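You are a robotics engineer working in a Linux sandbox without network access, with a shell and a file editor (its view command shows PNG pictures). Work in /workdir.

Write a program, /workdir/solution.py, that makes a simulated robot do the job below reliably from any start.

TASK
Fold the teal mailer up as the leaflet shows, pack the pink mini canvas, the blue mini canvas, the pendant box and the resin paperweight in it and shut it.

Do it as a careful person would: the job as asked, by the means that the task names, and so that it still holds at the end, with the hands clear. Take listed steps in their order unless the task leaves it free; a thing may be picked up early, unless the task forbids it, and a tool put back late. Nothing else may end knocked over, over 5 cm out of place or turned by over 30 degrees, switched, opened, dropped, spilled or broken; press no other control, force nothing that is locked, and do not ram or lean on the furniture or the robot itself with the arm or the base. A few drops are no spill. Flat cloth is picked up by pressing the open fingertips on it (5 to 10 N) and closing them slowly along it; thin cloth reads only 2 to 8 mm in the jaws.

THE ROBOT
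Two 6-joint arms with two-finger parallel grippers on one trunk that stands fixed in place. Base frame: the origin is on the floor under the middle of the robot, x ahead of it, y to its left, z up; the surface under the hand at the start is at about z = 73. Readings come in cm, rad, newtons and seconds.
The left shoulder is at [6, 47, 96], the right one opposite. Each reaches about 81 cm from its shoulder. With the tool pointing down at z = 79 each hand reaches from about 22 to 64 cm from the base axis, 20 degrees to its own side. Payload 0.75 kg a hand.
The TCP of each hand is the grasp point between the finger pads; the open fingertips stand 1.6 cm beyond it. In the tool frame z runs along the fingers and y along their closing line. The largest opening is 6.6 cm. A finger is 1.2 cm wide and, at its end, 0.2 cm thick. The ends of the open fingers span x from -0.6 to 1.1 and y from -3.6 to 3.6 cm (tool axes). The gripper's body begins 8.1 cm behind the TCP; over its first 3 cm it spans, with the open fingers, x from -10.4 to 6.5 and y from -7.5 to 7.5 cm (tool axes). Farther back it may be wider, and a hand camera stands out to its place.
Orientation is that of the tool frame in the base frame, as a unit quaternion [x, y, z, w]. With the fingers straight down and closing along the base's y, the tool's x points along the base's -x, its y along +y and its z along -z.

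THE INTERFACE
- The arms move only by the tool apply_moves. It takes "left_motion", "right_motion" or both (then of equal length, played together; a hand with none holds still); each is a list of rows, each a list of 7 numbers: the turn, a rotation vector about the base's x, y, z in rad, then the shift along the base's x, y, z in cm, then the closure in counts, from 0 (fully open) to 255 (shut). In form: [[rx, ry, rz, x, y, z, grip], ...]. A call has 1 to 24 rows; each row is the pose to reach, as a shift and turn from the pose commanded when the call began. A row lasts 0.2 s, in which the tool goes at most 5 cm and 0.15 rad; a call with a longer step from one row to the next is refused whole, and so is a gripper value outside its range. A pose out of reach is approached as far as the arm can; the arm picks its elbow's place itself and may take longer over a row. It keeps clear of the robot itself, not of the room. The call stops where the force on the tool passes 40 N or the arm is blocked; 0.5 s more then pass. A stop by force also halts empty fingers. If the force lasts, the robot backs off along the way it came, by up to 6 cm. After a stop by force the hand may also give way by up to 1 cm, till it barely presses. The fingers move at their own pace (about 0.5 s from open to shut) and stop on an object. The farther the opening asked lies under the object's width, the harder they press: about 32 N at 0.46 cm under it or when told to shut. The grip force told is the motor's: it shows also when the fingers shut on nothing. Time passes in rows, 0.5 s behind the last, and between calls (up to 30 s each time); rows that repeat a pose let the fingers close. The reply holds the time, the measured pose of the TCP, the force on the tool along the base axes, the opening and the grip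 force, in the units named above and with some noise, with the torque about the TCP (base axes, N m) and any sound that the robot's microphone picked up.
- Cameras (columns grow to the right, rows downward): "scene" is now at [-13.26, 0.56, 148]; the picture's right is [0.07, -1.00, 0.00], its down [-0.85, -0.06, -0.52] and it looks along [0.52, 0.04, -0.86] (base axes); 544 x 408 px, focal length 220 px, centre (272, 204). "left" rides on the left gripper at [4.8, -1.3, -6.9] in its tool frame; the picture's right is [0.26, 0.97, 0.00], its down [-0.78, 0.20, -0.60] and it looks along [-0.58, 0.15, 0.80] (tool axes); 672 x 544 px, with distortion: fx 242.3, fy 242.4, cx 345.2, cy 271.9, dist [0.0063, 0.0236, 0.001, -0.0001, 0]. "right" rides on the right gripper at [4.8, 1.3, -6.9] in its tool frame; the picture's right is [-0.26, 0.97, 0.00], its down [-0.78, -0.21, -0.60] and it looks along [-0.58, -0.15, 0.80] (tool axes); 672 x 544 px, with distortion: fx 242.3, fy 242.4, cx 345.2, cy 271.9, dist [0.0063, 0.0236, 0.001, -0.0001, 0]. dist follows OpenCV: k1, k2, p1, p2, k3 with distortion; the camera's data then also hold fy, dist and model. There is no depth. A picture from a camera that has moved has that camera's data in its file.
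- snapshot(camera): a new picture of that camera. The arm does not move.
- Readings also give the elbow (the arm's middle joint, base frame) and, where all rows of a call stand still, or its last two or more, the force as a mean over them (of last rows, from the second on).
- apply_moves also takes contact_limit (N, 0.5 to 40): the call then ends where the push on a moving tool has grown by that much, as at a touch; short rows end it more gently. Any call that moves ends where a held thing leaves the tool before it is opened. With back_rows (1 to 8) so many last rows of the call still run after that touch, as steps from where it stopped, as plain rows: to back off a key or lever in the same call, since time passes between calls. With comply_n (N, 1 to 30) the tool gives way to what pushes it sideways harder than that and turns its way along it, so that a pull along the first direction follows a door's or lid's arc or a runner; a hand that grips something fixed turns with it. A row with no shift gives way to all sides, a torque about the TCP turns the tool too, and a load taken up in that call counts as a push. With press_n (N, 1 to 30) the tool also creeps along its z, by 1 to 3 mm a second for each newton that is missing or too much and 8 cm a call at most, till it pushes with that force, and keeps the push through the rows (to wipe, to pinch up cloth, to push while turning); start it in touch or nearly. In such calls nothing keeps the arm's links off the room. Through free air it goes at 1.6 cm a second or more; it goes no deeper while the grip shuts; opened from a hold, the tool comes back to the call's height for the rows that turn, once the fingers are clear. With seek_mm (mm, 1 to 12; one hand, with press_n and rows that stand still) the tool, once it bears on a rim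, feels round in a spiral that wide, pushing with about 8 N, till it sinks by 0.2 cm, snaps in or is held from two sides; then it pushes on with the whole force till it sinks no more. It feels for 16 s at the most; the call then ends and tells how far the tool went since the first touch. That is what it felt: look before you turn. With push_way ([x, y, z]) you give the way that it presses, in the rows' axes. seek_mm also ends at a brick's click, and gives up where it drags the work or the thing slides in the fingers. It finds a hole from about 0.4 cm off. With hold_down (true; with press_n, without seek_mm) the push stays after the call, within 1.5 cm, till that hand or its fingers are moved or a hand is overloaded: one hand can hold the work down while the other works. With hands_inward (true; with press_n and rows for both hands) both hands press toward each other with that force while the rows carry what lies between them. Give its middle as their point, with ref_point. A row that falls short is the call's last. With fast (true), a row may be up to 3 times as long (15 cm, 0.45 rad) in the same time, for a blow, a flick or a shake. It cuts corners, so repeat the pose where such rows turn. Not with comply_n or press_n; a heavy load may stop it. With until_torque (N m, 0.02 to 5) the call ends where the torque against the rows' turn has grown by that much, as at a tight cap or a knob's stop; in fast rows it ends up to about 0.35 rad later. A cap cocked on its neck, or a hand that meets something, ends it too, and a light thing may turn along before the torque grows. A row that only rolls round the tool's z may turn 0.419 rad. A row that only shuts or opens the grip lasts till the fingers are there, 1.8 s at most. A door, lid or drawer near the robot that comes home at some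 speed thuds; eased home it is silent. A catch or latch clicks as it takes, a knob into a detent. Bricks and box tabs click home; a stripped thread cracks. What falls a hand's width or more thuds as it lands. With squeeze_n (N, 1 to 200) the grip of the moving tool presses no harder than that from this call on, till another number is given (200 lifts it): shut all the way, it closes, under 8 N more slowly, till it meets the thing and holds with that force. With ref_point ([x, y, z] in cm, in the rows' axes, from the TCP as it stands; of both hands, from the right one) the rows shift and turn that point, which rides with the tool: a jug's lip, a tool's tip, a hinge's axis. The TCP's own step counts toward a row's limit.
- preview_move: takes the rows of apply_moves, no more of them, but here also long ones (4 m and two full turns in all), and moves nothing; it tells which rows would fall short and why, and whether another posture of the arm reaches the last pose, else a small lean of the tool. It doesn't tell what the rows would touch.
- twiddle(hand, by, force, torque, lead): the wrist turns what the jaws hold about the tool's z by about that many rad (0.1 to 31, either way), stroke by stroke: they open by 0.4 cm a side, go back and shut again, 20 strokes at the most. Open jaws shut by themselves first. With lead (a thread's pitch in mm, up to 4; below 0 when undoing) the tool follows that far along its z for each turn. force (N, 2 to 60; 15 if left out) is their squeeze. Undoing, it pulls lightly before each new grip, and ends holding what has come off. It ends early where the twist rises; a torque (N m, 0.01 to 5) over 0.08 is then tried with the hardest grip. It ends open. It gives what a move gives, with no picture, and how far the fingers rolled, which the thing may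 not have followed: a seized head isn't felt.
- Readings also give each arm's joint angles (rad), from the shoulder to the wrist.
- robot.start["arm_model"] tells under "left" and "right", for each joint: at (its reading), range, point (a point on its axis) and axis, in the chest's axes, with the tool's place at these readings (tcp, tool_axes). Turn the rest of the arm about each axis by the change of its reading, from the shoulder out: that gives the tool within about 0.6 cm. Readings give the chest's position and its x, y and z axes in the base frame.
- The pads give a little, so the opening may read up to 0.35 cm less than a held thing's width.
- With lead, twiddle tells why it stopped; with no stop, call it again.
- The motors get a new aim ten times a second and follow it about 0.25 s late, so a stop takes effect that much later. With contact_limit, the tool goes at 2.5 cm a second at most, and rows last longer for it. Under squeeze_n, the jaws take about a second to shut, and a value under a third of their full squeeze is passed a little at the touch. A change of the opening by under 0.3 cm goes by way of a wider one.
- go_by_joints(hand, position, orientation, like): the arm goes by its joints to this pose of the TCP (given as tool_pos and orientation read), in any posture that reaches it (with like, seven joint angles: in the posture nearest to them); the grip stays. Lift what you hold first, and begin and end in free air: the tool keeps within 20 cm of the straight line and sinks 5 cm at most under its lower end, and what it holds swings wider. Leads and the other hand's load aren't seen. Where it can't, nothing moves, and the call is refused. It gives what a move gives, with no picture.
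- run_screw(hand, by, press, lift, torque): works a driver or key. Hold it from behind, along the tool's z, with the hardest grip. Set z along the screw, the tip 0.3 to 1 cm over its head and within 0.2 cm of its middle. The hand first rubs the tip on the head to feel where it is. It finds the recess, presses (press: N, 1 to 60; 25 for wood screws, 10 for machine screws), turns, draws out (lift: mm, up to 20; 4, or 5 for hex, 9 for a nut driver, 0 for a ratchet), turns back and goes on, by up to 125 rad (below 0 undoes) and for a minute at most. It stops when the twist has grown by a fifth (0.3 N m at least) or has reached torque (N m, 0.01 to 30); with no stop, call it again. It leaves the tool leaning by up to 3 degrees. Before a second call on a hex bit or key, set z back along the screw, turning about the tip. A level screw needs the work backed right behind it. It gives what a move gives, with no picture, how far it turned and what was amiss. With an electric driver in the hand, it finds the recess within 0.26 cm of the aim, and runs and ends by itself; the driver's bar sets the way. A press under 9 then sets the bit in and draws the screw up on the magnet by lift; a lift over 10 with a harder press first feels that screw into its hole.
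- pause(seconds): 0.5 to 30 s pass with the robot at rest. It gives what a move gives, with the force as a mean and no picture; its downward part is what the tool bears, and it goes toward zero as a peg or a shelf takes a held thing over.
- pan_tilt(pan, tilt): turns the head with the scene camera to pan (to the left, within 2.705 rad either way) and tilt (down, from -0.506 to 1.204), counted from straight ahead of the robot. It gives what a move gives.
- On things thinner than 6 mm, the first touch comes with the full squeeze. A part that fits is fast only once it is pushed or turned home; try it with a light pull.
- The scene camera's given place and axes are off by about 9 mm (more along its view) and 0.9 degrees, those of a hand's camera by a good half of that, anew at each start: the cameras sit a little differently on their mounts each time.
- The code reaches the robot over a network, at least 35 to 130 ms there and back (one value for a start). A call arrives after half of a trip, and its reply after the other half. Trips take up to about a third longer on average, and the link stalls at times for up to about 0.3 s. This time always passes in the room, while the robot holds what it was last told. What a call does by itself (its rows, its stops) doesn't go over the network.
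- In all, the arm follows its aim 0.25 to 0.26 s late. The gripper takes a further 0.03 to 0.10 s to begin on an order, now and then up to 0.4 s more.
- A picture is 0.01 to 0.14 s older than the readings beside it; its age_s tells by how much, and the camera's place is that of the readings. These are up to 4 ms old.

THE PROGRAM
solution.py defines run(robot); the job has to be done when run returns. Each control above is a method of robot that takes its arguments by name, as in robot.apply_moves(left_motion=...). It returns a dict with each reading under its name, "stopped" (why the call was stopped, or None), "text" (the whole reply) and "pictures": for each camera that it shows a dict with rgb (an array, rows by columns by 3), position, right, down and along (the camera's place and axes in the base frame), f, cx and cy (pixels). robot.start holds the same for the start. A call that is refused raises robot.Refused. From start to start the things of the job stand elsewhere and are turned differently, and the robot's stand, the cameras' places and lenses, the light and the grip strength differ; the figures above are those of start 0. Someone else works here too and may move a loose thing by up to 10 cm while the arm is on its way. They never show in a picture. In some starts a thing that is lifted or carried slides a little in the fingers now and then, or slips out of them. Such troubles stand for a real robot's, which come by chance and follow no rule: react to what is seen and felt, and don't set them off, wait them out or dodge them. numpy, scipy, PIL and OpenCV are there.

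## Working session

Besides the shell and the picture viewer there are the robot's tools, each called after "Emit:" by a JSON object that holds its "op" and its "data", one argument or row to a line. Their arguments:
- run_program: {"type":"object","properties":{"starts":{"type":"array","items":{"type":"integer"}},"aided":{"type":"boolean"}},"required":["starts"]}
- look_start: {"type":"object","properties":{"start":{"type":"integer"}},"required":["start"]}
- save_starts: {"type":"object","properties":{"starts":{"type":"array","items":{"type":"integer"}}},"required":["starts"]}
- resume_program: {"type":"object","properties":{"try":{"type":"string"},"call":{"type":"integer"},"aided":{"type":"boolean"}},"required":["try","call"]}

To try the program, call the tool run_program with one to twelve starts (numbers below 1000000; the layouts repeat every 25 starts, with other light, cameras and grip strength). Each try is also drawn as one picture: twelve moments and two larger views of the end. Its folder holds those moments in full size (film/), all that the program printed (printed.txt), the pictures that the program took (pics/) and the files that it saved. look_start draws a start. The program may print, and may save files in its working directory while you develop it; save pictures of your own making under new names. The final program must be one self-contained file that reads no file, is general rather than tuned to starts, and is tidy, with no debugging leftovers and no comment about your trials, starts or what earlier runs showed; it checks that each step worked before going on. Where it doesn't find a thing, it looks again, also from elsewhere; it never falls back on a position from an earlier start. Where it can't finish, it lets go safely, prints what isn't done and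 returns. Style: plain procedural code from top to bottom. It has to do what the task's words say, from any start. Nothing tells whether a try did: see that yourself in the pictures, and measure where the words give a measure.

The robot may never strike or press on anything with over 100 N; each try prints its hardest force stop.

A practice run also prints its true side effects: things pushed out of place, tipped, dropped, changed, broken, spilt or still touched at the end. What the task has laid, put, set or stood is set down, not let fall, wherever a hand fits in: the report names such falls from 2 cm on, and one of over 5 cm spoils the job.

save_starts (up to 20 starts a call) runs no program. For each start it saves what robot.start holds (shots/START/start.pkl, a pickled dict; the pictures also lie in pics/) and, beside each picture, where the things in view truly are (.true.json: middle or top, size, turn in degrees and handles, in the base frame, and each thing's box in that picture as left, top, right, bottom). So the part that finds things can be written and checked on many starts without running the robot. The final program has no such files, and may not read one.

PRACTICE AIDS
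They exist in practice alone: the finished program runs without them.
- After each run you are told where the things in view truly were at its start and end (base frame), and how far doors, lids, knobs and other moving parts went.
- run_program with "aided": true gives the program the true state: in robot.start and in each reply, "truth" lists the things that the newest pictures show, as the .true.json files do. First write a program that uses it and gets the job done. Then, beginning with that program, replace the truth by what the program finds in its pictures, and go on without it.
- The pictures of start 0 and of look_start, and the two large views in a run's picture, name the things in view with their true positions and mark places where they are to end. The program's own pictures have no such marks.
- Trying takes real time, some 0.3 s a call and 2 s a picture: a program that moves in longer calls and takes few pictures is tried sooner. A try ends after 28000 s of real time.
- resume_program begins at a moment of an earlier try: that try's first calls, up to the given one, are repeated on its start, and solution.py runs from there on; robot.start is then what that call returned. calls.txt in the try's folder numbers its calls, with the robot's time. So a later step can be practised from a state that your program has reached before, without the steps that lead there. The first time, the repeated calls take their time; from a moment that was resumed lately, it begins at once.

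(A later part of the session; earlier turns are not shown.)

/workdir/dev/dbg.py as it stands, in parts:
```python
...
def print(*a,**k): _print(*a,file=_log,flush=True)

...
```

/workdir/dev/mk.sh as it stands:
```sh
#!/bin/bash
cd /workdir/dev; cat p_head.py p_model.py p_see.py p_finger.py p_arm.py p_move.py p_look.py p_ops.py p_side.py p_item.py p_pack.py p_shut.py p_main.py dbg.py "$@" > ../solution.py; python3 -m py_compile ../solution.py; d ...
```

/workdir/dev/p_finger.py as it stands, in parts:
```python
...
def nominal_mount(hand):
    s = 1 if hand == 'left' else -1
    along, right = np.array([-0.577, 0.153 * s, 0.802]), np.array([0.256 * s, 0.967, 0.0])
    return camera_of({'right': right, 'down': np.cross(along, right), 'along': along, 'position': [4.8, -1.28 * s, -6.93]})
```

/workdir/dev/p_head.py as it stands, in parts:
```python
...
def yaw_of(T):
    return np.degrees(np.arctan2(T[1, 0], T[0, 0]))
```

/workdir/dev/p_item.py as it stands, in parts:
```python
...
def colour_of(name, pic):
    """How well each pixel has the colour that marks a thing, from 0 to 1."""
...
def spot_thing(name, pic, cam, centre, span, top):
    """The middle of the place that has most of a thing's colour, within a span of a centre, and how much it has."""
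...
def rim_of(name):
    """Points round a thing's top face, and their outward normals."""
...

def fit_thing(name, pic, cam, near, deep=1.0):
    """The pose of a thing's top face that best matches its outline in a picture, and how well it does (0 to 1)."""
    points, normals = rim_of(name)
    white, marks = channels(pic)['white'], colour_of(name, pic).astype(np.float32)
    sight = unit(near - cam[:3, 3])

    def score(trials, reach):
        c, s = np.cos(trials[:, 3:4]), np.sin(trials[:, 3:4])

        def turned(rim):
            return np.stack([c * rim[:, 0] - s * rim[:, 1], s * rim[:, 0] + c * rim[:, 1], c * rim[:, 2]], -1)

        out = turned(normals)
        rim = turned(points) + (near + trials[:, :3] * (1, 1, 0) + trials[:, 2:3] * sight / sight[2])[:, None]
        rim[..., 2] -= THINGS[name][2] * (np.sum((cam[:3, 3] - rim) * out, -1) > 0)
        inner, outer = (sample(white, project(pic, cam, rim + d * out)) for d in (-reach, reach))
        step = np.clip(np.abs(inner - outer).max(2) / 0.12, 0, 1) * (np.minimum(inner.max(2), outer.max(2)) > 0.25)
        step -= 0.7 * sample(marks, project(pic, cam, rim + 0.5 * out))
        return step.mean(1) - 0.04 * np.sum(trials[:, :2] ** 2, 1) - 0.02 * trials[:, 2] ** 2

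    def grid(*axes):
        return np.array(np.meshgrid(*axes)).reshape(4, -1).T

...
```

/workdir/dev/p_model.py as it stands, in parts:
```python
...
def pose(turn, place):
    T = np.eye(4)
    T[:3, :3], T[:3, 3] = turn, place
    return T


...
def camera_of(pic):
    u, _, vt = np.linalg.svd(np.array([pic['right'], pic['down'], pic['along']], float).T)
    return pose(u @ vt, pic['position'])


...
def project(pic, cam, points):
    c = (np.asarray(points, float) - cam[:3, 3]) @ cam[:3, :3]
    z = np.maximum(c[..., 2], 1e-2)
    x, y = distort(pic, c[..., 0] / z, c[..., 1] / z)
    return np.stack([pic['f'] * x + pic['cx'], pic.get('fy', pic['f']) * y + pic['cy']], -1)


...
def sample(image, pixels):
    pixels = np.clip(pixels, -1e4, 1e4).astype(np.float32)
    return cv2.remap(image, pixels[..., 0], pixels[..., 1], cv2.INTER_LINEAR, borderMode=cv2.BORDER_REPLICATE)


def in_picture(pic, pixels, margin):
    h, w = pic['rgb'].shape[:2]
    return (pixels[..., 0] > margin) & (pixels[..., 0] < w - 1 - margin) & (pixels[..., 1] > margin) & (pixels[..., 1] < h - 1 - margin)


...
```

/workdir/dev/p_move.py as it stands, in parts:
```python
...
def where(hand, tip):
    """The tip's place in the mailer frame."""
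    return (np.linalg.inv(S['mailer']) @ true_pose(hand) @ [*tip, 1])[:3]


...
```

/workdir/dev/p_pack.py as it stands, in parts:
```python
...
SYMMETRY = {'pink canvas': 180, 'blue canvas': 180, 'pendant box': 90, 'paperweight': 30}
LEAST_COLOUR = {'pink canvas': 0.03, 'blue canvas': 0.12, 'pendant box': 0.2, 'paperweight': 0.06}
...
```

```bash
cd /workdir/dev; cat > t_item.py <<'EOF'
exec(open('/workdir/dev/off.py').read())
import json,glob,sys,re,os
from PIL import Image
def load(p):
    d=json.load(open(p[:-4]+'.json')); d['rgb']=np.array(Image.open(p).convert('RGB')); return d
def cases(runs):
    for run in sorted(glob.glob(f'/workdir/runs/{runs}_start*')):
        n=0
        if not os.path.exists(run+'/cp_pack_pinkcanvas0.pkl'): continue
        st=pickle.load(open(run+'/cp_pack_pinkcanvas0.pkl','rb'))[0]
        for l in open(run+'/log.txt'):
            m=re.match(r'\s*[><#]*\s*(\d+) ',l)
            if m: n=int(m.group(1))
            m=re.match(r'   thing (\w+) (pink canvas|blue canvas|pendant box|paperweight) (None|\(array\(\[(.*?)\]\), (-?\d+)\)) true \(\[(.*?)\], ([\d.]+), (-?[\d.]+), (\d+)',l)
            if not m: continue
            hand,name=m.group(1),m.group(2)
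            p=f'{run}/pics/{n+1:03d}_{hand}.png'
            if not os.path.exists(p): print('no pic',p); continue
            n+=1
            pic=load(p); s=1 if hand=='left' else -1
            cam=camera_of(pic)@np.linalg.inv(nominal_mount(hand))@st['usual'][hand].shape[0]*0 if 0 else camera_of(pic)@np.linalg.inv(nominal_mount(hand))@pose(st['usual'][hand],[0,0,0])@st['mount'][hand]
            yield run.split('/')[-1],n,hand,name,pic,cam,np.array([*eval(m.group(6)),float(m.group(7))]),float(m.group(8)),m.group(4),m.group(5)
if __name__=='__main__':
  bad=0;N=0;M=[]
  for run,n,hand,name,pic,cam,t,yaw,old,oy in cases(sys.argv[1]):
    spot,share=spot_thing(name,pic,cam,t[:2]+(1,1),(12,12),t[2]); T,match=fit_thing(name,pic,cam,spot,0.4)
    P=SYMMETRY[name]; e=0 if name=='paperweight' else (yaw_of(T)-yaw+P/2)%P-P/2
    N+=1; M.append((share/LEAST_COLOUR[name],match))
    if abs(e)>7 or np.linalg.norm(T[:2,3]-t[:2])>2.5 or share<2*LEAST_COLOUR[name] or match<0.6:
        bad+=1; print(run,n,hand,name,'spot',spot[:2]-t[:2],round(share,2),'fit',T[:2,3]-t[:2],round(e),round(match,2),'old',old,oy,yaw)
  print(bad,N,np.percentile(M,[0,5,50],axis=0))
EOF
time python3 t_item.py 085
```

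```text
no pic /workdir/runs/085_start10/pics/498_right.png
no pic /workdir/runs/085_start10/pics/511_left.png
no pic /workdir/runs/085_start10/pics/529_left.png
no pic /workdir/runs/085_start10/pics/533_right.png
no pic /workdir/runs/085_start10/pics/546_right.png
no pic /workdir/runs/085_start10/pics/558_right.png
no pic /workdir/runs/085_start10/pics/568_right.png
no pic /workdir/runs/085_start10/pics/579_right.png
no pic /workdir/runs/085_start10/pics/590_right.png
085_start10 601 right blue canvas spot [-11. -11.] 0.0 fit [-10.98 -11.31] -24 0.02 old  39.66, -39.29,  75.7  4 -71.0
no pic /workdir/runs/085_start10/pics/613_right.png
no pic /workdir/runs/085_start10/pics/625_right.png
no pic /workdir/runs/085_start10/pics/637_right.png
no pic /workdir/runs/085_start12/pics/397_right.png
no pic /workdir/runs/085_start12/pics/409_left.png
no pic /workdir/runs/085_start12/pics/427_left.png
no pic /workdir/runs/085_start12/pics/431_right.png
no pic /workdir/runs/085_start12/pics/445_left.png
no pic /workdir/runs/085_start12/pics/463_left.png
no pic /workdir/runs/085_start12/pics/467_right.png
no pic /workdir/runs/085_start12/pics/482_left.png
085_start12 484 left pendant box spot [8.   0.25] 0.0 fit [ 6.75 -0.1 ] -25 0.22 old 33.16,  0.67, 74.8  62 -117.0
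085_start12 502 left pendant box spot [-1.5  -7.25] 0.0 fit [-1.44 -8.15] -5 0.6 old 43.27, 39.97, 76.68 -64 -63.0
no pic /workdir/runs/085_start12/pics/506_right.png
no pic /workdir/runs/085_start12/pics/508_right.png
no pic /workdir/runs/085_start12/pics/520_left.png
no pic /workdir/runs/085_start12/pics/537_left.png
085_start13 483 right pink canvas spot [-11. -11.] 0.0 fit [-11. -11.] -59 -0.0 old  58.35, -29.96,  75.7  60 59.0
no pic /workdir/runs/085_start13/pics/485_right.png
no pic /workdir/runs/085_start13/pics/499_left.png
no pic /workdir/runs/085_start13/pics/501_left.png
no pic /workdir/runs/085_start13/pics/521_left.png
no pic /workdir/runs/085_start13/pics/527_right.png
no pic /workdir/runs/085_start13/pics/543_left.png
no pic /workdir/runs/085_start13/pics/545_left.png
no pic /workdir/runs/085_start13/pics/563_left.png
no pic /workdir/runs/085_start13/pics/567_right.png
no pic /workdir/runs/085_start13/pics/569_right.png
no pic /workdir/runs/085_start13/pics/581_left.png
no pic /workdir/runs/085_start13/pics/598_left.png
no pic /workdir/runs/085_start13/pics/602_right.png
no pic /workdir/runs/085_start13/pics/604_right.png
no pic /workdir/runs/085_start13/pics/619_left.png
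no pic /workdir/runs/085_start13/pics/636_left.png
no pic /workdir/runs/085_start14/pics/486_left.png
no pic /workdir/runs/085_start14/pics/488_left.png
no pic /workdir/runs/085_start14/pics/506_left.png
no pic /workdir/runs/085_start14/pics/510_right.png
no pic /workdir/runs/085_start14/pics/512_right.png
no pic /workdir/runs/085_start14/pics/525_right.png
no pic /workdir/runs/085_start14/pics/541_left.png
no pic /workdir/runs/085_start14/pics/548_left.png
no pic /workdir/runs/085_start14/pics/555_left.png
no pic /workdir/runs/085_start14/pics/562_left.png
no pic /workdir/runs/085_start14/pics/569_left.png
no pic /workdir/runs/085_start14/pics/575_left.png
085_start14 581 left blue canvas spot [-0.25 -1.5 ] 0.21 fit [-0.44 -2.24] 7 0.36 old 32.27, 11.98, 74.6  -22 -24.0
no pic /workdir/runs/085_start20/pics/498_right.png
085_start20 500 right pink canvas spot [-11. -11.] 0.0 fit [-11.48  -8.61] 19 0.24 old  51.28, -12.38,  75.7  160 160.0
no pic /workdir/runs/085_start20/pics/514_left.png
no pic /workdir/runs/085_start20/pics/534_left.png
no pic /workdir/runs/085_start20/pics/538_right.png
no pic /workdir/runs/085_start20/pics/553_left.png
no pic /workdir/runs/085_start20/pics/574_left.png
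no pic /workdir/runs/085_start20/pics/578_right.png
085_start20 580 right pendant box spot [-11. -11.] 0.0 fit [-11. -11.] 30 -0.0 old  46.68, -22.98,  75.9  59 150.0
no pic /workdir/runs/085_start20/pics/594_left.png
no pic /workdir/runs/085_start20/pics/613_left.png
no pic /workdir/runs/085_start20/pics/617_right.png
no pic /workdir/runs/085_start20/pics/619_right.png
no pic /workdir/runs/085_start20/pics/633_left.png
no pic /workdir/runs/085_start20/pics/651_left.png
no pic /workdir/runs/085_start21/pics/440_right.png
no pic /workdir/runs/085_start21/pics/442_right.png
no pic /workdir/runs/085_start21/pics/457_left.png
no pic /workdir/runs/085_start21/pics/475_left.png
no pic /workdir/runs/085_start21/pics/480_right.png
no pic /workdir/runs/085_start21/pics/482_right.png
no pic /workdir/runs/085_start21/pics/499_left.png
no pic /workdir/runs/085_start21/pics/501_left.png
no pic /workdir/runs/085_start21/pics/517_left.png
no pic /workdir/runs/085_start21/pics/521_right.png
no pic /workdir/runs/085_start21/pics/523_right.png
no pic /workdir/runs/085_start21/pics/539_left.png
no pic /workdir/runs/085_start21/pics/541_left.png
no pic /workdir/runs/085_start21/pics/556_left.png
no pic /workdir/runs/085_start21/pics/560_right.png
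no pic /workdir/runs/085_start21/pics/573_left.png
no pic /workdir/runs/085_start21/pics/590_left.png
no pic /workdir/runs/085_start5/pics/528_right.png
no pic /workdir/runs/085_start5/pics/534_right.png
no pic /workdir/runs/085_start5/pics/539_right.png
no pic /workdir/runs/085_start5/pics/541_right.png
no pic /workdir/runs/085_start5/pics/557_left.png
no pic /workdir/runs/085_start5/pics/570_left.png
no pic /workdir/runs/085_start5/pics/572_left.png
no pic /workdir/runs/085_start5/pics/593_left.png
no pic /workdir/runs/085_start5/pics/597_right.png
no pic /workdir/runs/085_start5/pics/599_right.png
no pic /workdir/runs/085_start5/pics/618_left.png
no pic /workdir/runs/085_start5/pics/634_left.png
no pic /workdir/runs/085_start5/pics/638_right.png
085_start5 640 right pendant box spot [12.5   3.25] 0.0 fit [12.6   4.14] 6 0.53 old  46.03, -20.15,  75.9  86 87.0
no pic /workdir/runs/085_start5/pics/653_left.png
no pic /workdir/runs/085_start5/pics/655_left.png
no pic /workdir/runs/085_start5/pics/672_left.png
no pic /workdir/runs/085_start5/pics/676_right.png
no pic /workdir/runs/085_start5/pics/689_left.png
no pic /workdir/runs/085_start5/pics/704_left.png
no pic /workdir/runs/085_start7/pics/539_left.png
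no pic /workdir/runs/085_start7/pics/556_left.png
no pic /workdir/runs/085_start7/pics/561_right.png
no pic /workdir/runs/085_start7/pics/563_right.png
no pic /workdir/runs/085_start7/pics/579_right.png
no pic /workdir/runs/085_start7/pics/581_right.png
no pic /workdir/runs/085_start7/pics/592_right.png
no pic /workdir/runs/085_start7/pics/602_right.png
no pic /workdir/runs/085_start7/pics/607_right.png
no pic /workdir/runs/085_start7/pics/619_right.png
no pic /workdir/runs/085_start7/pics/630_right.png
085_start7 635 right blue canvas spot [-11. -11.] 0.0 fit [-10.88 -10.92] 34 0.01 old  54.81, -41.28,  75.7  84 -94.0
no pic /workdir/runs/085_start7/pics/640_right.png
085_start7 650 right blue canvas spot [-11. -11.] 0.0 fit [-10.66 -11.22] 86 0.02 old  52.2 , -37.24,  75.7  89 -94.0
no pic /workdir/runs/085_start8/pics/476_right.png
085_start8 478 right pink canvas spot [-11. -11.] 0.0 fit [-11. -11.] 81 -0.0 old  53.36, -26.73,  75.7  99 99.0
no pic /workdir/runs/085_start8/pics/491_left.png
no pic /workdir/runs/085_start8/pics/511_left.png
no pic /workdir/runs/085_start8/pics/515_right.png
no pic /workdir/runs/085_start8/pics/529_left.png
no pic /workdir/runs/085_start8/pics/546_left.png
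no pic /workdir/runs/085_start8/pics/550_right.png
no pic /workdir/runs/085_start8/pics/562_left.png
085_start8 580 left pendant box spot [-5.5  -1.75] 0.02 fit [-4.19 -1.72] -15 0.51 old 43.62, 39.69, 76.68 -62 -152.0
no pic /workdir/runs/085_start8/pics/584_right.png
no pic /workdir/runs/085_start8/pics/598_left.png
no pic /workdir/runs/085_start8/pics/615_left.png
no pic /workdir/runs/085_start9/pics/436_right.png
no pic /workdir/runs/085_start9/pics/450_left.png
no pic /workdir/runs/085_start9/pics/471_left.png
no pic /workdir/runs/085_start9/pics/475_right.png
no pic /workdir/runs/085_start9/pics/477_right.png
no pic /workdir/runs/085_start9/pics/488_right.png
no pic /workdir/runs/085_start9/pics/490_right.png
no pic /workdir/runs/085_start9/pics/500_right.png
no pic /workdir/runs/085_start9/pics/502_right.png
no pic /workdir/runs/085_start9/pics/512_right.png
085_start9 514 right blue canvas spot [-11. -11.] 0.0 fit [-10.74 -11.46] 53 0.03 old  45.91, -38.81,  75.7  2 -50.0
no pic /workdir/runs/085_start9/pics/524_right.png
no pic /workdir/runs/085_start9/pics/526_right.png
no pic /workdir/runs/085_start9/pics/537_right.png
085_start9 539 right blue canvas spot [-11. -11.] 0.0 fit [-10.54 -11.4 ] 55 0.02 old  46.12, -38.78,  75.7  2 -50.0
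no pic /workdir/runs/085_start9/pics/549_right.png
085_start9 551 right blue canvas spot [-11. -11.] 0.0 fit [-10.62 -11.38] 51 0.03 old  45.97, -38.76,  75.7  2 -50.0
no pic /workdir/runs/085_start9/pics/561_right.png
085_start9 563 right blue canvas spot [-11. -11.] 0.0 fit [-10.63 -11.32] -42 0.25 old  46.04, -38.79,  75.7  2 -50.0
no pic /workdir/runs/085_start9/pics/573_right.png
no pic /workdir/runs/085_start9/pics/575_right.png
no pic /workdir/runs/085_start9/pics/585_right.png
no pic /workdir/runs/085_start9/pics/587_right.png
16 18 [[ 0.   -0.  ]
 [ 0.   -0.  ]
 [ 0.    0.13]]
real	0m3.621s
user	0m3.567s
sys	0m0.284s
```

```bash
cd /workdir/runs/085_start5; sed -n 520,532p calls.txt | cut -c1-120; ls pics | grep png | awk -F_ '$1>515 && $1<560' | tr '\n' ' '; grep -n -B2 "thing right pink" log.txt | cut -c1-110 | head
```

```text
520 1097.1 s apply_moves
521 1098.0 s apply_moves
522 1099.2 s apply_moves
523 1100.2 s apply_moves
524 1100.3 s snapshot
525 1101.9 s pan_tilt
526 1102.0 s snapshot
527 1105.6 s apply_moves
528 1105.7 s snapshot
529 1109.0 s apply_moves
530 1113.2 s apply_moves
531 1114.3 s pan_tilt
532 1114.3 s snapshot
517_left.png 519_left.png 520_scene.png 529_left.png 532_right.png 539_left.png 540_scene.png 553_left.png 558_left.png 559_scene.png 724-> 526 take_thing_right_pinkcanvas
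725-  527 t1106 travel<take_thing r [ 58.1 -10.6   4.8] e2.0 F[-13.  -7.   4.] w6.59 | [44.2, 36.5, 73.1] y-64
726:   thing right pink canvas (array([ 54.32, -18.5 ,  75.7 ]), 128) true ([54.1, -16.3], 75.7, 95.0, 0)
--
732-> 532 take_thing_right_pinkcanvas
733-  533 t1118 travel<take_thing r [ 55.2 -12.2   4.9] e2.0 F[-11.  -8.   5.] w6.59 | [44.2, 36.5, 73.1] y-64
734:   thing right pink canvas (array([ 54.65, -16.83,  75.7 ]), 26) true ([54.1, -16.3], 75.7, 95.0, 0)
--
739-> 537 take_thing_right_pinkcanvas
740-  538 t1127 travel<take_thing r [ 55.4 -11.7   4.9] e1.8 F[-11.  -8.   4.] w6.59 | [44.2, 36.5, 73.1] y-64
```

```bash
cd /workdir/dev; python3 - <<'EOF'
s=open('t_item.py').read()
s=s.replace("        for l in open(run+'/log.txt'):\n","""        snaps=[int(l.split()[0]) for l in open(run+'/calls.txt') if 'snapshot' in l]; pics=sorted(glob.glob(run+'/pics/*.png'))[3:]
        assert len(snaps)==len(pics),(len(snaps),len(pics)); P=dict(zip(snaps,pics))
        for l in open(run+'/log.txt'):
""")
s=s.replace("p=f'{run}/pics/{n+1:03d}_{hand}.png'","p=P.get(n+1,'none')")
s=s.replace("if not os.path.exists(p): print('no pic',p); continue","if hand not in p: print('no pic',run,n,p); continue")
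s=s.replace("yield run.split('/')[-1],n,","yield run.split('/')[-1],p[-14:],")
open('t_item.py','w').write(s)
EOF
time python3 t_item.py 085 2>&1 | cut -c1-170 | tail -60
```

```text
085_start10 /576_right.png right blue canvas spot [-11. -11.] 0.0 fit [-10.9  -11.15] -46 0.18 old  39.97, -39.27,  74.6  4 -71.0
085_start10 /589_right.png right blue canvas spot [-11. -11.] 0.0 fit [-10.93 -10.93] 23 0.02 old  39.66, -39.27,  75.7  4 -71.0
085_start10 /601_right.png right blue canvas spot [-11. -11.] 0.0 fit [-10.98 -11.31] -24 0.02 old  39.62, -39.27,  75.7  4 -71.0
085_start10 /611_right.png right blue canvas spot [-11. -11.] 0.0 fit [-10.89 -10.93] -38 0.02 old  39.64, -39.23,  75.7  4 -71.0
085_start10 /622_right.png right blue canvas spot [-11. -11.] 0.0 fit [-10.89 -10.94] 84 0.02 old  39.65, -39.28,  75.7  4 -71.0
085_start10 /633_right.png right blue canvas spot [-11. -11.] 0.0 fit [-11.14 -10.83] -26 0.02 old  39.67, -39.31,  75.7  4 -71.0
085_start10 /644_right.png right blue canvas spot [-11. -11.] 0.0 fit [-10.96 -11.04] -1 0.02 old  39.66, -39.29,  75.7  4 -71.0
085_start10 /656_right.png right blue canvas spot [-11. -11.] 0.0 fit [-10.7  -10.99] -67 0.02 old  39.65, -39.29,  75.7  4 -71.0
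085_start10 /668_right.png right blue canvas spot [-11. -11.] 0.0 fit [-11.04 -10.89] 77 0.02 old  39.64, -39.29,  75.7  4 -71.0
085_start10 /680_right.png right blue canvas spot [-11. -11.] 0.0 fit [-10.76 -11.03] -72 0.02 old  39.62, -39.3 ,  75.7  4 -71.0
085_start13 /566_right.png right blue canvas spot [1. 0.] 0.18 fit [1.32 0.3 ] -1 0.66 old  63.71, -22.96,  75.7  55 52.0
085_start14 /565_right.png right blue canvas spot [-1.25  0.25] 0.25 fit [-1.3   0.28] 18 0.49 old 46.77,  2.71, 74.6  142 -38.0
085_start14 s/581_left.png left blue canvas spot [-0.25 -1.5 ] 0.21 fit [-0.44 -2.24] 7 0.36 old None None -24.0
085_start21 /519_right.png right blue canvas spot [-0.25 -1.5 ] 0.34 fit [ 0.25 -1.86] 2 0.57 old  30.3 , -20.66,  75.7  79 -104.0
085_start21 s/536_left.png left blue canvas spot [-0.25  0.  ] 0.23 fit [-0.03 -0.5 ] 1 0.98 old 35.91, -2.28, 74.6  -35 145.0
085_start21 s/555_left.png left blue canvas spot [-0.25  0.25] 0.39 fit [-0.14  1.53] -86 0.7 old 46.  , 33.57, 74.88 -65 -66.0
085_start5 /571_right.png right pink canvas spot [ 1.75 -1.  ] 0.15 fit [ 1.85 -0.82] 45 0.57 old  54.32, -18.5 ,  75.7  128 95.0
085_start5 /577_right.png right pink canvas spot [ 0.75 -1.  ] 0.35 fit [ 0.58 -0.45] -69 0.58 old  54.65, -16.83,  75.7  26 95.0
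085_start5 /582_right.png right pink canvas spot [ 0.75 -1.  ] 0.33 fit [0.63 0.14] -83 0.61 old  53.79, -17.  ,  75.7  94 95.0
085_start7 /604_right.png right blue canvas spot [-11. -11.] 0.0 fit [-10.45 -11.02] 45 0.08 old  45.74, -39.39,  74.6  170 -94.0
085_start7 /606_right.png right blue canvas spot [-11. -11.] 0.0 fit [-11.1  -10.85] -51 0.02 old  44.28, -39.55,  74.6  92 -94.0
085_start7 /622_right.png right blue canvas spot [-11. -11.] 0.0 fit [-11.57 -10.04] 45 0.09 old  45.96, -39.21,  74.6  165 -94.0
085_start7 /624_right.png right blue canvas spot [-11. -11.] 0.0 fit [-11. -11.] 64 0.0 old  44.69, -39.91,  74.6  -175 -94.0
085_start7 /635_right.png right blue canvas spot [-11. -11.] 0.0 fit [-10.88 -10.92] 34 0.01 old  44.25, -40.26,  74.6  4 -94.0
085_start7 /645_right.png right blue canvas spot [-11. -11.] 0.0 fit [-10.71 -10.94] 82 0.04 old  49.31, -37.4 ,  75.7  93 -94.0
085_start7 /650_right.png right blue canvas spot [-11. -11.] 0.0 fit [-10.66 -11.22] 86 0.02 old  48.19, -39.52,  74.6  4 -94.0
085_start7 /662_right.png right blue canvas spot [-11. -11.] 0.0 fit [-10.28 -11.66] -67 0.02 old  52.03, -39.11,  74.6  -1 -94.0
085_start7 /673_right.png right blue canvas spot [-11. -11.] 0.0 fit [-12.26  -9.28] 1 0.05 old  55.1 , -39.69,  75.7  86 -94.0
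085_start7 /678_right.png right blue canvas spot [-11. -11.] 0.0 fit [-11.95  -9.48] 45 0.03 old  54.81, -41.28,  75.7  84 -94.0
085_start7 /683_right.png right blue canvas spot [ 6.25 13.  ] 0.0 fit [6.74 7.21] 6 0.17 old  53.78, -38.4 ,  75.7  2 -94.0
085_start7 /693_right.png right blue canvas spot [-11. -11.] 0.0 fit [-13.05  -9.65] -29 0.19 old  52.2 , -37.24,  75.7  89 -94.0
085_start9 /514_right.png right blue canvas spot [-11. -11.] 0.0 fit [-10.74 -11.46] 53 0.03 old  45.27, -38.28,  75.7  2 -50.0
085_start9 /516_right.png right blue canvas spot [-11. -11.] 0.0 fit [-10.85 -11.05] 48 0.04 old  45.89, -38.29,  75.7  2 -50.0
085_start9 /527_right.png right blue canvas spot [-11. -11.] 0.0 fit [-10.58 -11.48] 56 0.01 old  45.29, -38.27,  75.7  3 -50.0
085_start9 /529_right.png right blue canvas spot [-11. -11.] 0.0 fit [-10.53 -11.2 ] 49 0.06 old  45.77, -38.81,  75.7  3 -50.0
085_start9 /539_right.png right blue canvas spot [-11. -11.] 0.0 fit [-10.54 -11.4 ] 55 0.02 old  45.48, -38.5 ,  75.7  3 -50.0
085_start9 /541_right.png right blue canvas spot [-11. -11.] 0.0 fit [-10.49 -11.43] 49 0.04 old  45.85, -38.74,  75.7  3 -50.0
085_start9 /551_right.png right blue canvas spot [-11. -11.] 0.0 fit [-10.62 -11.38] 51 0.03 old  45.37, -39.04,  75.7  2 -50.0
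085_start9 /553_right.png right blue canvas spot [-11. -11.] 0.0 fit [-10.39 -11.66] 49 0.02 old  45.91, -38.81,  75.7  2 -50.0
085_start9 /563_right.png right blue canvas spot [-11. -11.] 0.0 fit [-10.63 -11.32] -42 0.25 old  45.66, -39.06,  75.7  2 -50.0
085_start9 /565_right.png right blue canvas spot [-11. -11.] 0.0 fit [-10.19 -11.81] 49 0.03 old  46.07, -38.79,  75.7  2 -50.0
085_start9 /576_right.png right blue canvas spot [-11. -11.] 0.0 fit [ -9.92 -11.34] -42 0.26 old  45.71, -38.84,  75.7  2 -50.0
085_start9 /578_right.png right blue canvas spot [-11. -11.] 0.0 fit [-10.16 -11.69] 48 0.03 old  46.12, -38.78,  75.7  2 -50.0
085_start9 /588_right.png right blue canvas spot [-11. -11.] 0.0 fit [-10.69 -11.24] -42 0.25 old  45.52, -39.18,  75.7  2 -50.0
085_start9 /590_right.png right blue canvas spot [-11. -11.] 0.0 fit [-10.65 -11.99] 48 0.02 old  45.97, -38.76,  75.7  2 -50.0
085_start9 /600_right.png right blue canvas spot [-11. -11.] 0.0 fit [ -9.97 -11.31] -42 0.26 old  45.54, -39.14,  75.7  2 -50.0
085_start9 /602_right.png right blue canvas spot [-11. -11.] 0.0 fit [-10.25 -11.75] 48 0.02 old  46.04, -38.79,  75.7  2 -50.0
085_start9 /612_right.png right blue canvas spot [-11. -11.] 0.0 fit [-10.09 -11.33] -41 0.26 old  45.56, -39.11,  75.7  2 -50.0
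085_start9 /614_right.png right blue canvas spot [-11. -11.] 0.0 fit [-10.68 -11.95] 48 0.01 old  46.07, -38.83,  75.7  2 -50.0
085_start9 /624_right.png right blue canvas spot [-11. -11.] 0.0 fit [-10.89 -11.28] -43 0.25 old  45.6 , -39.13,  75.7  3 -50.0
085_start9 /626_right.png right blue canvas spot [-11. -11.] 0.0 fit [-10.1  -12.05] 49 0.01 old  46.07, -38.85,  75.7  2 -50.0
51 161 [[0.   0.  ]
 [0.   0.02]
 [2.99 0.81]]
real	0m28.392s
user	0m26.242s
sys	0m2.686s
```

```bash
cd /workdir/dev; cat > t_item2.py <<'EOF'
import sys
exec(open('/workdir/dev/t_item.py').read().split("if __name__")[0])
want=sys.argv[2:]; tiles=[]
for run,n,hand,name,pic,cam,t,yaw,old,oy in cases(sys.argv[1]):
    if not any(run.endswith('start'+w.split(':')[0]) and w.split(':')[1] in n for w in want): continue
    spot,share=spot_thing(name,pic,cam,t[:2]+(1,1),(12,12),t[2]); T,match=fit_thing(name,pic,cam,spot,0.4)
    im=pic['rgb'].copy(); m=(colour_of(name,pic)*255).astype(np.uint8); mk=np.dstack([m]*3)
    uv=project(pic,cam,rim_of(name)[0]@T[:3,:3].T+T[:3,3])
    for p in uv:
        for I in (im,mk): cv2.circle(I,tuple(int(v) for v in p),1,(255,0,0),-1)
    c=np.clip(uv.mean(0).astype(int),(130,130),(542,414)); cut=lambda I:I[c[1]-130:c[1]+130,c[0]-130:c[0]+130]
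    tiles.append(np.vstack([cut(im),cut(mk)])); print(run,n,share,match)
Image.fromarray(np.hstack(tiles)).save('/tmp/v.png')
EOF
python3 t_item2.py 085 5:571 5:577 5:582 21:555 21:519
```

```text
085_start21 /519_right.png 0.34155995 0.5686817701173278
085_start21 s/555_left.png 0.38904288 0.7012342693608093
085_start5 /571_right.png 0.15143801 0.5668751845744323
085_start5 /577_right.png 0.3499418 0.5789235716238216
085_start5 /582_right.png 0.32665202 0.607282170887555
```

View /tmp/v.png

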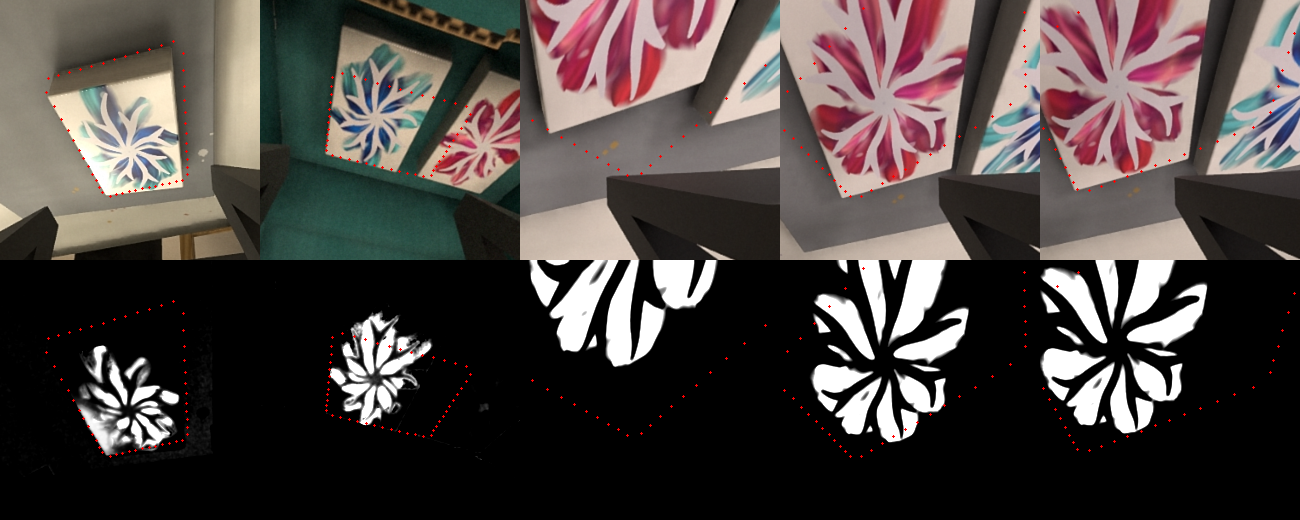

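```bash
cd /workdir/dev; python3 - <<'EOF'
s=open('p_item.py').read()
old=s[s.index("        inner, outer = (sample(white"):s.index("    def grid(*axes)")]
new='''        inner, outer = (sample(white, project(pic, cam, rim + d * out)) for d in (-reach, reach))
        step = np.clip(np.abs(inner - outer).max(2) / 0.12, 0, 1) * (np.minimum(inner.max(2), outer.max(2)) > 0.25)
        step -= 0.6 * sum(sample(marks, project(pic, cam, rim + d * out)) for d in (0.4, 0.9))
        step = np.where(in_picture(pic, project(pic, cam, rim), 3), step, 0.5)
        return step.mean(1) - 0.04 * np.sum(trials[:, :2] ** 2, 1) - 0.02 * trials[:, 2] ** 2 - trust * np.sin(trials[:, 3] - np.radians(yaw)) ** 2

'''
s=s.replace(old,new)
s=s.replace("def fit_thing(name, pic, cam, near, deep=1.0):","def fit_thing(name, pic, cam, near, deep=0.0, yaw=0.0, trust=0.0):")
s=s.replace('''and how well it does (0 to 1)."""
    points, normals = rim_of''','''and how well it does (0 to 1).
    deep is the doubt about its height; trust is the weight of the yaw expected."""
    points, normals = rim_of''')
open('p_item.py','w').write(s)
s=open('t_item.py').read()
s=s.replace("T,match=fit_thing(name,pic,cam,spot,0.4)","T,match=fit_thing(name,pic,cam,spot,0.4,yaw+5,float(sys.argv[2])*('canvas' in name))")
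s=s.replace("    spot,share=spot_thing(","    if old and eval(old)[1]<-37: continue\n    spot,share=spot_thing(")
open('t_item.py','w').write(s)
EOF
(python3 t_item.py 085 0 > /tmp/a & python3 t_item.py 085 0.2 >/tmp/b; wait); cut -c1-150 /tmp/a; echo; cut -c1-150 /tmp/b
```

```text
085_start13 /566_right.png right blue canvas spot [1. 0.] 0.18 fit [0.17 0.29] -1 0.75 old  63.71, -22.96,  75.7  55 52.0
085_start14 /565_right.png right blue canvas spot [-1.25  0.25] 0.25 fit [-1.3   0.21] 19 0.51 old 46.77,  2.71, 74.6  142 -38.0
085_start14 s/581_left.png left blue canvas spot [-0.25 -1.5 ] 0.21 fit [-0.48 -2.27] 6 0.48 old None None -24.0
085_start21 /519_right.png right blue canvas spot [-0.25 -1.5 ] 0.34 fit [ 0.25 -1.86] 2 0.56 old  30.3 , -20.66,  75.7  79 -104.0
085_start21 s/536_left.png left blue canvas spot [-0.25  0.  ] 0.23 fit [-0.03 -0.5 ] 1 0.98 old 35.91, -2.28, 74.6  -35 145.0
085_start21 s/555_left.png left blue canvas spot [-0.25  0.25] 0.39 fit [-0.1   1.56] -86 0.7 old 46.  , 33.57, 74.88 -65 -66.0
085_start5 /571_right.png right pink canvas spot [ 1.75 -1.  ] 0.15 fit [ 1.71 -0.86] 81 0.46 old  54.32, -18.5 ,  75.7  128 95.0
085_start5 /582_right.png right pink canvas spot [ 0.75 -1.  ] 0.33 fit [1.16 0.22] 88 0.7 old  53.79, -17.  ,  75.7  94 95.0
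8 119 [[1.52 0.46]
 [2.17 0.62]
 [3.74 0.9 ]]

085_start13 /566_right.png right blue canvas spot [1. 0.] 0.18 fit [0.17 0.29] -1 0.75 old  63.71, -22.96,  75.7  55 52.0
085_start14 /565_right.png right blue canvas spot [-1.25  0.25] 0.25 fit [-1.47  0.5 ] 11 0.42 old 46.77,  2.71, 74.6  142 -38.0
085_start14 s/581_left.png left blue canvas spot [-0.25 -1.5 ] 0.21 fit [-0.48 -2.27] 6 0.48 old None None -24.0
085_start21 /519_right.png right blue canvas spot [-0.25 -1.5 ] 0.34 fit [ 0.25 -1.86] 2 0.56 old  30.3 , -20.66,  75.7  79 -104.0
085_start21 s/536_left.png left blue canvas spot [-0.25  0.  ] 0.23 fit [-0.03 -0.5 ] 1 0.98 old 35.91, -2.28, 74.6  -35 145.0
085_start5 /571_right.png right pink canvas spot [ 1.75 -1.  ] 0.15 fit [ 0.4  -0.71] 1 0.59 old  54.32, -18.5 ,  75.7  128 95.0
6 119 [[1.52 0.42]
 [2.17 0.62]
 [3.74 0.9 ]]
```

```bash
cd /workdir; grep -hE "^## true" runs/085_start*/log.txt | grep wingL | awk '{s="";for(i=1;i<=NF;i++) if($i ~ /wing/) s=s" "$i; print s}' | uniq | tr '\n' ';'
```

```text
 wingL=83 wingR=87; wingL=71 wingR=87; wingL=80 wingR=84; wingL=83 wingR=85; wingL=88 wingR=89; wingL=85 wingR=85; wingL=88 wingR=88; wingL=84 wingR=86; wingL=80 wingR=86; wingL=78 wingR=86; wingL=2; wingL=85 wingR=85; wingL=88 wingR=88; wingL=82 wingR=85; wingL=88 wingR=89; wingL=85 wingR=86; wingL=85 wingR=85; wingL=88 wingR=88; wingL=34 wingR=85;
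```

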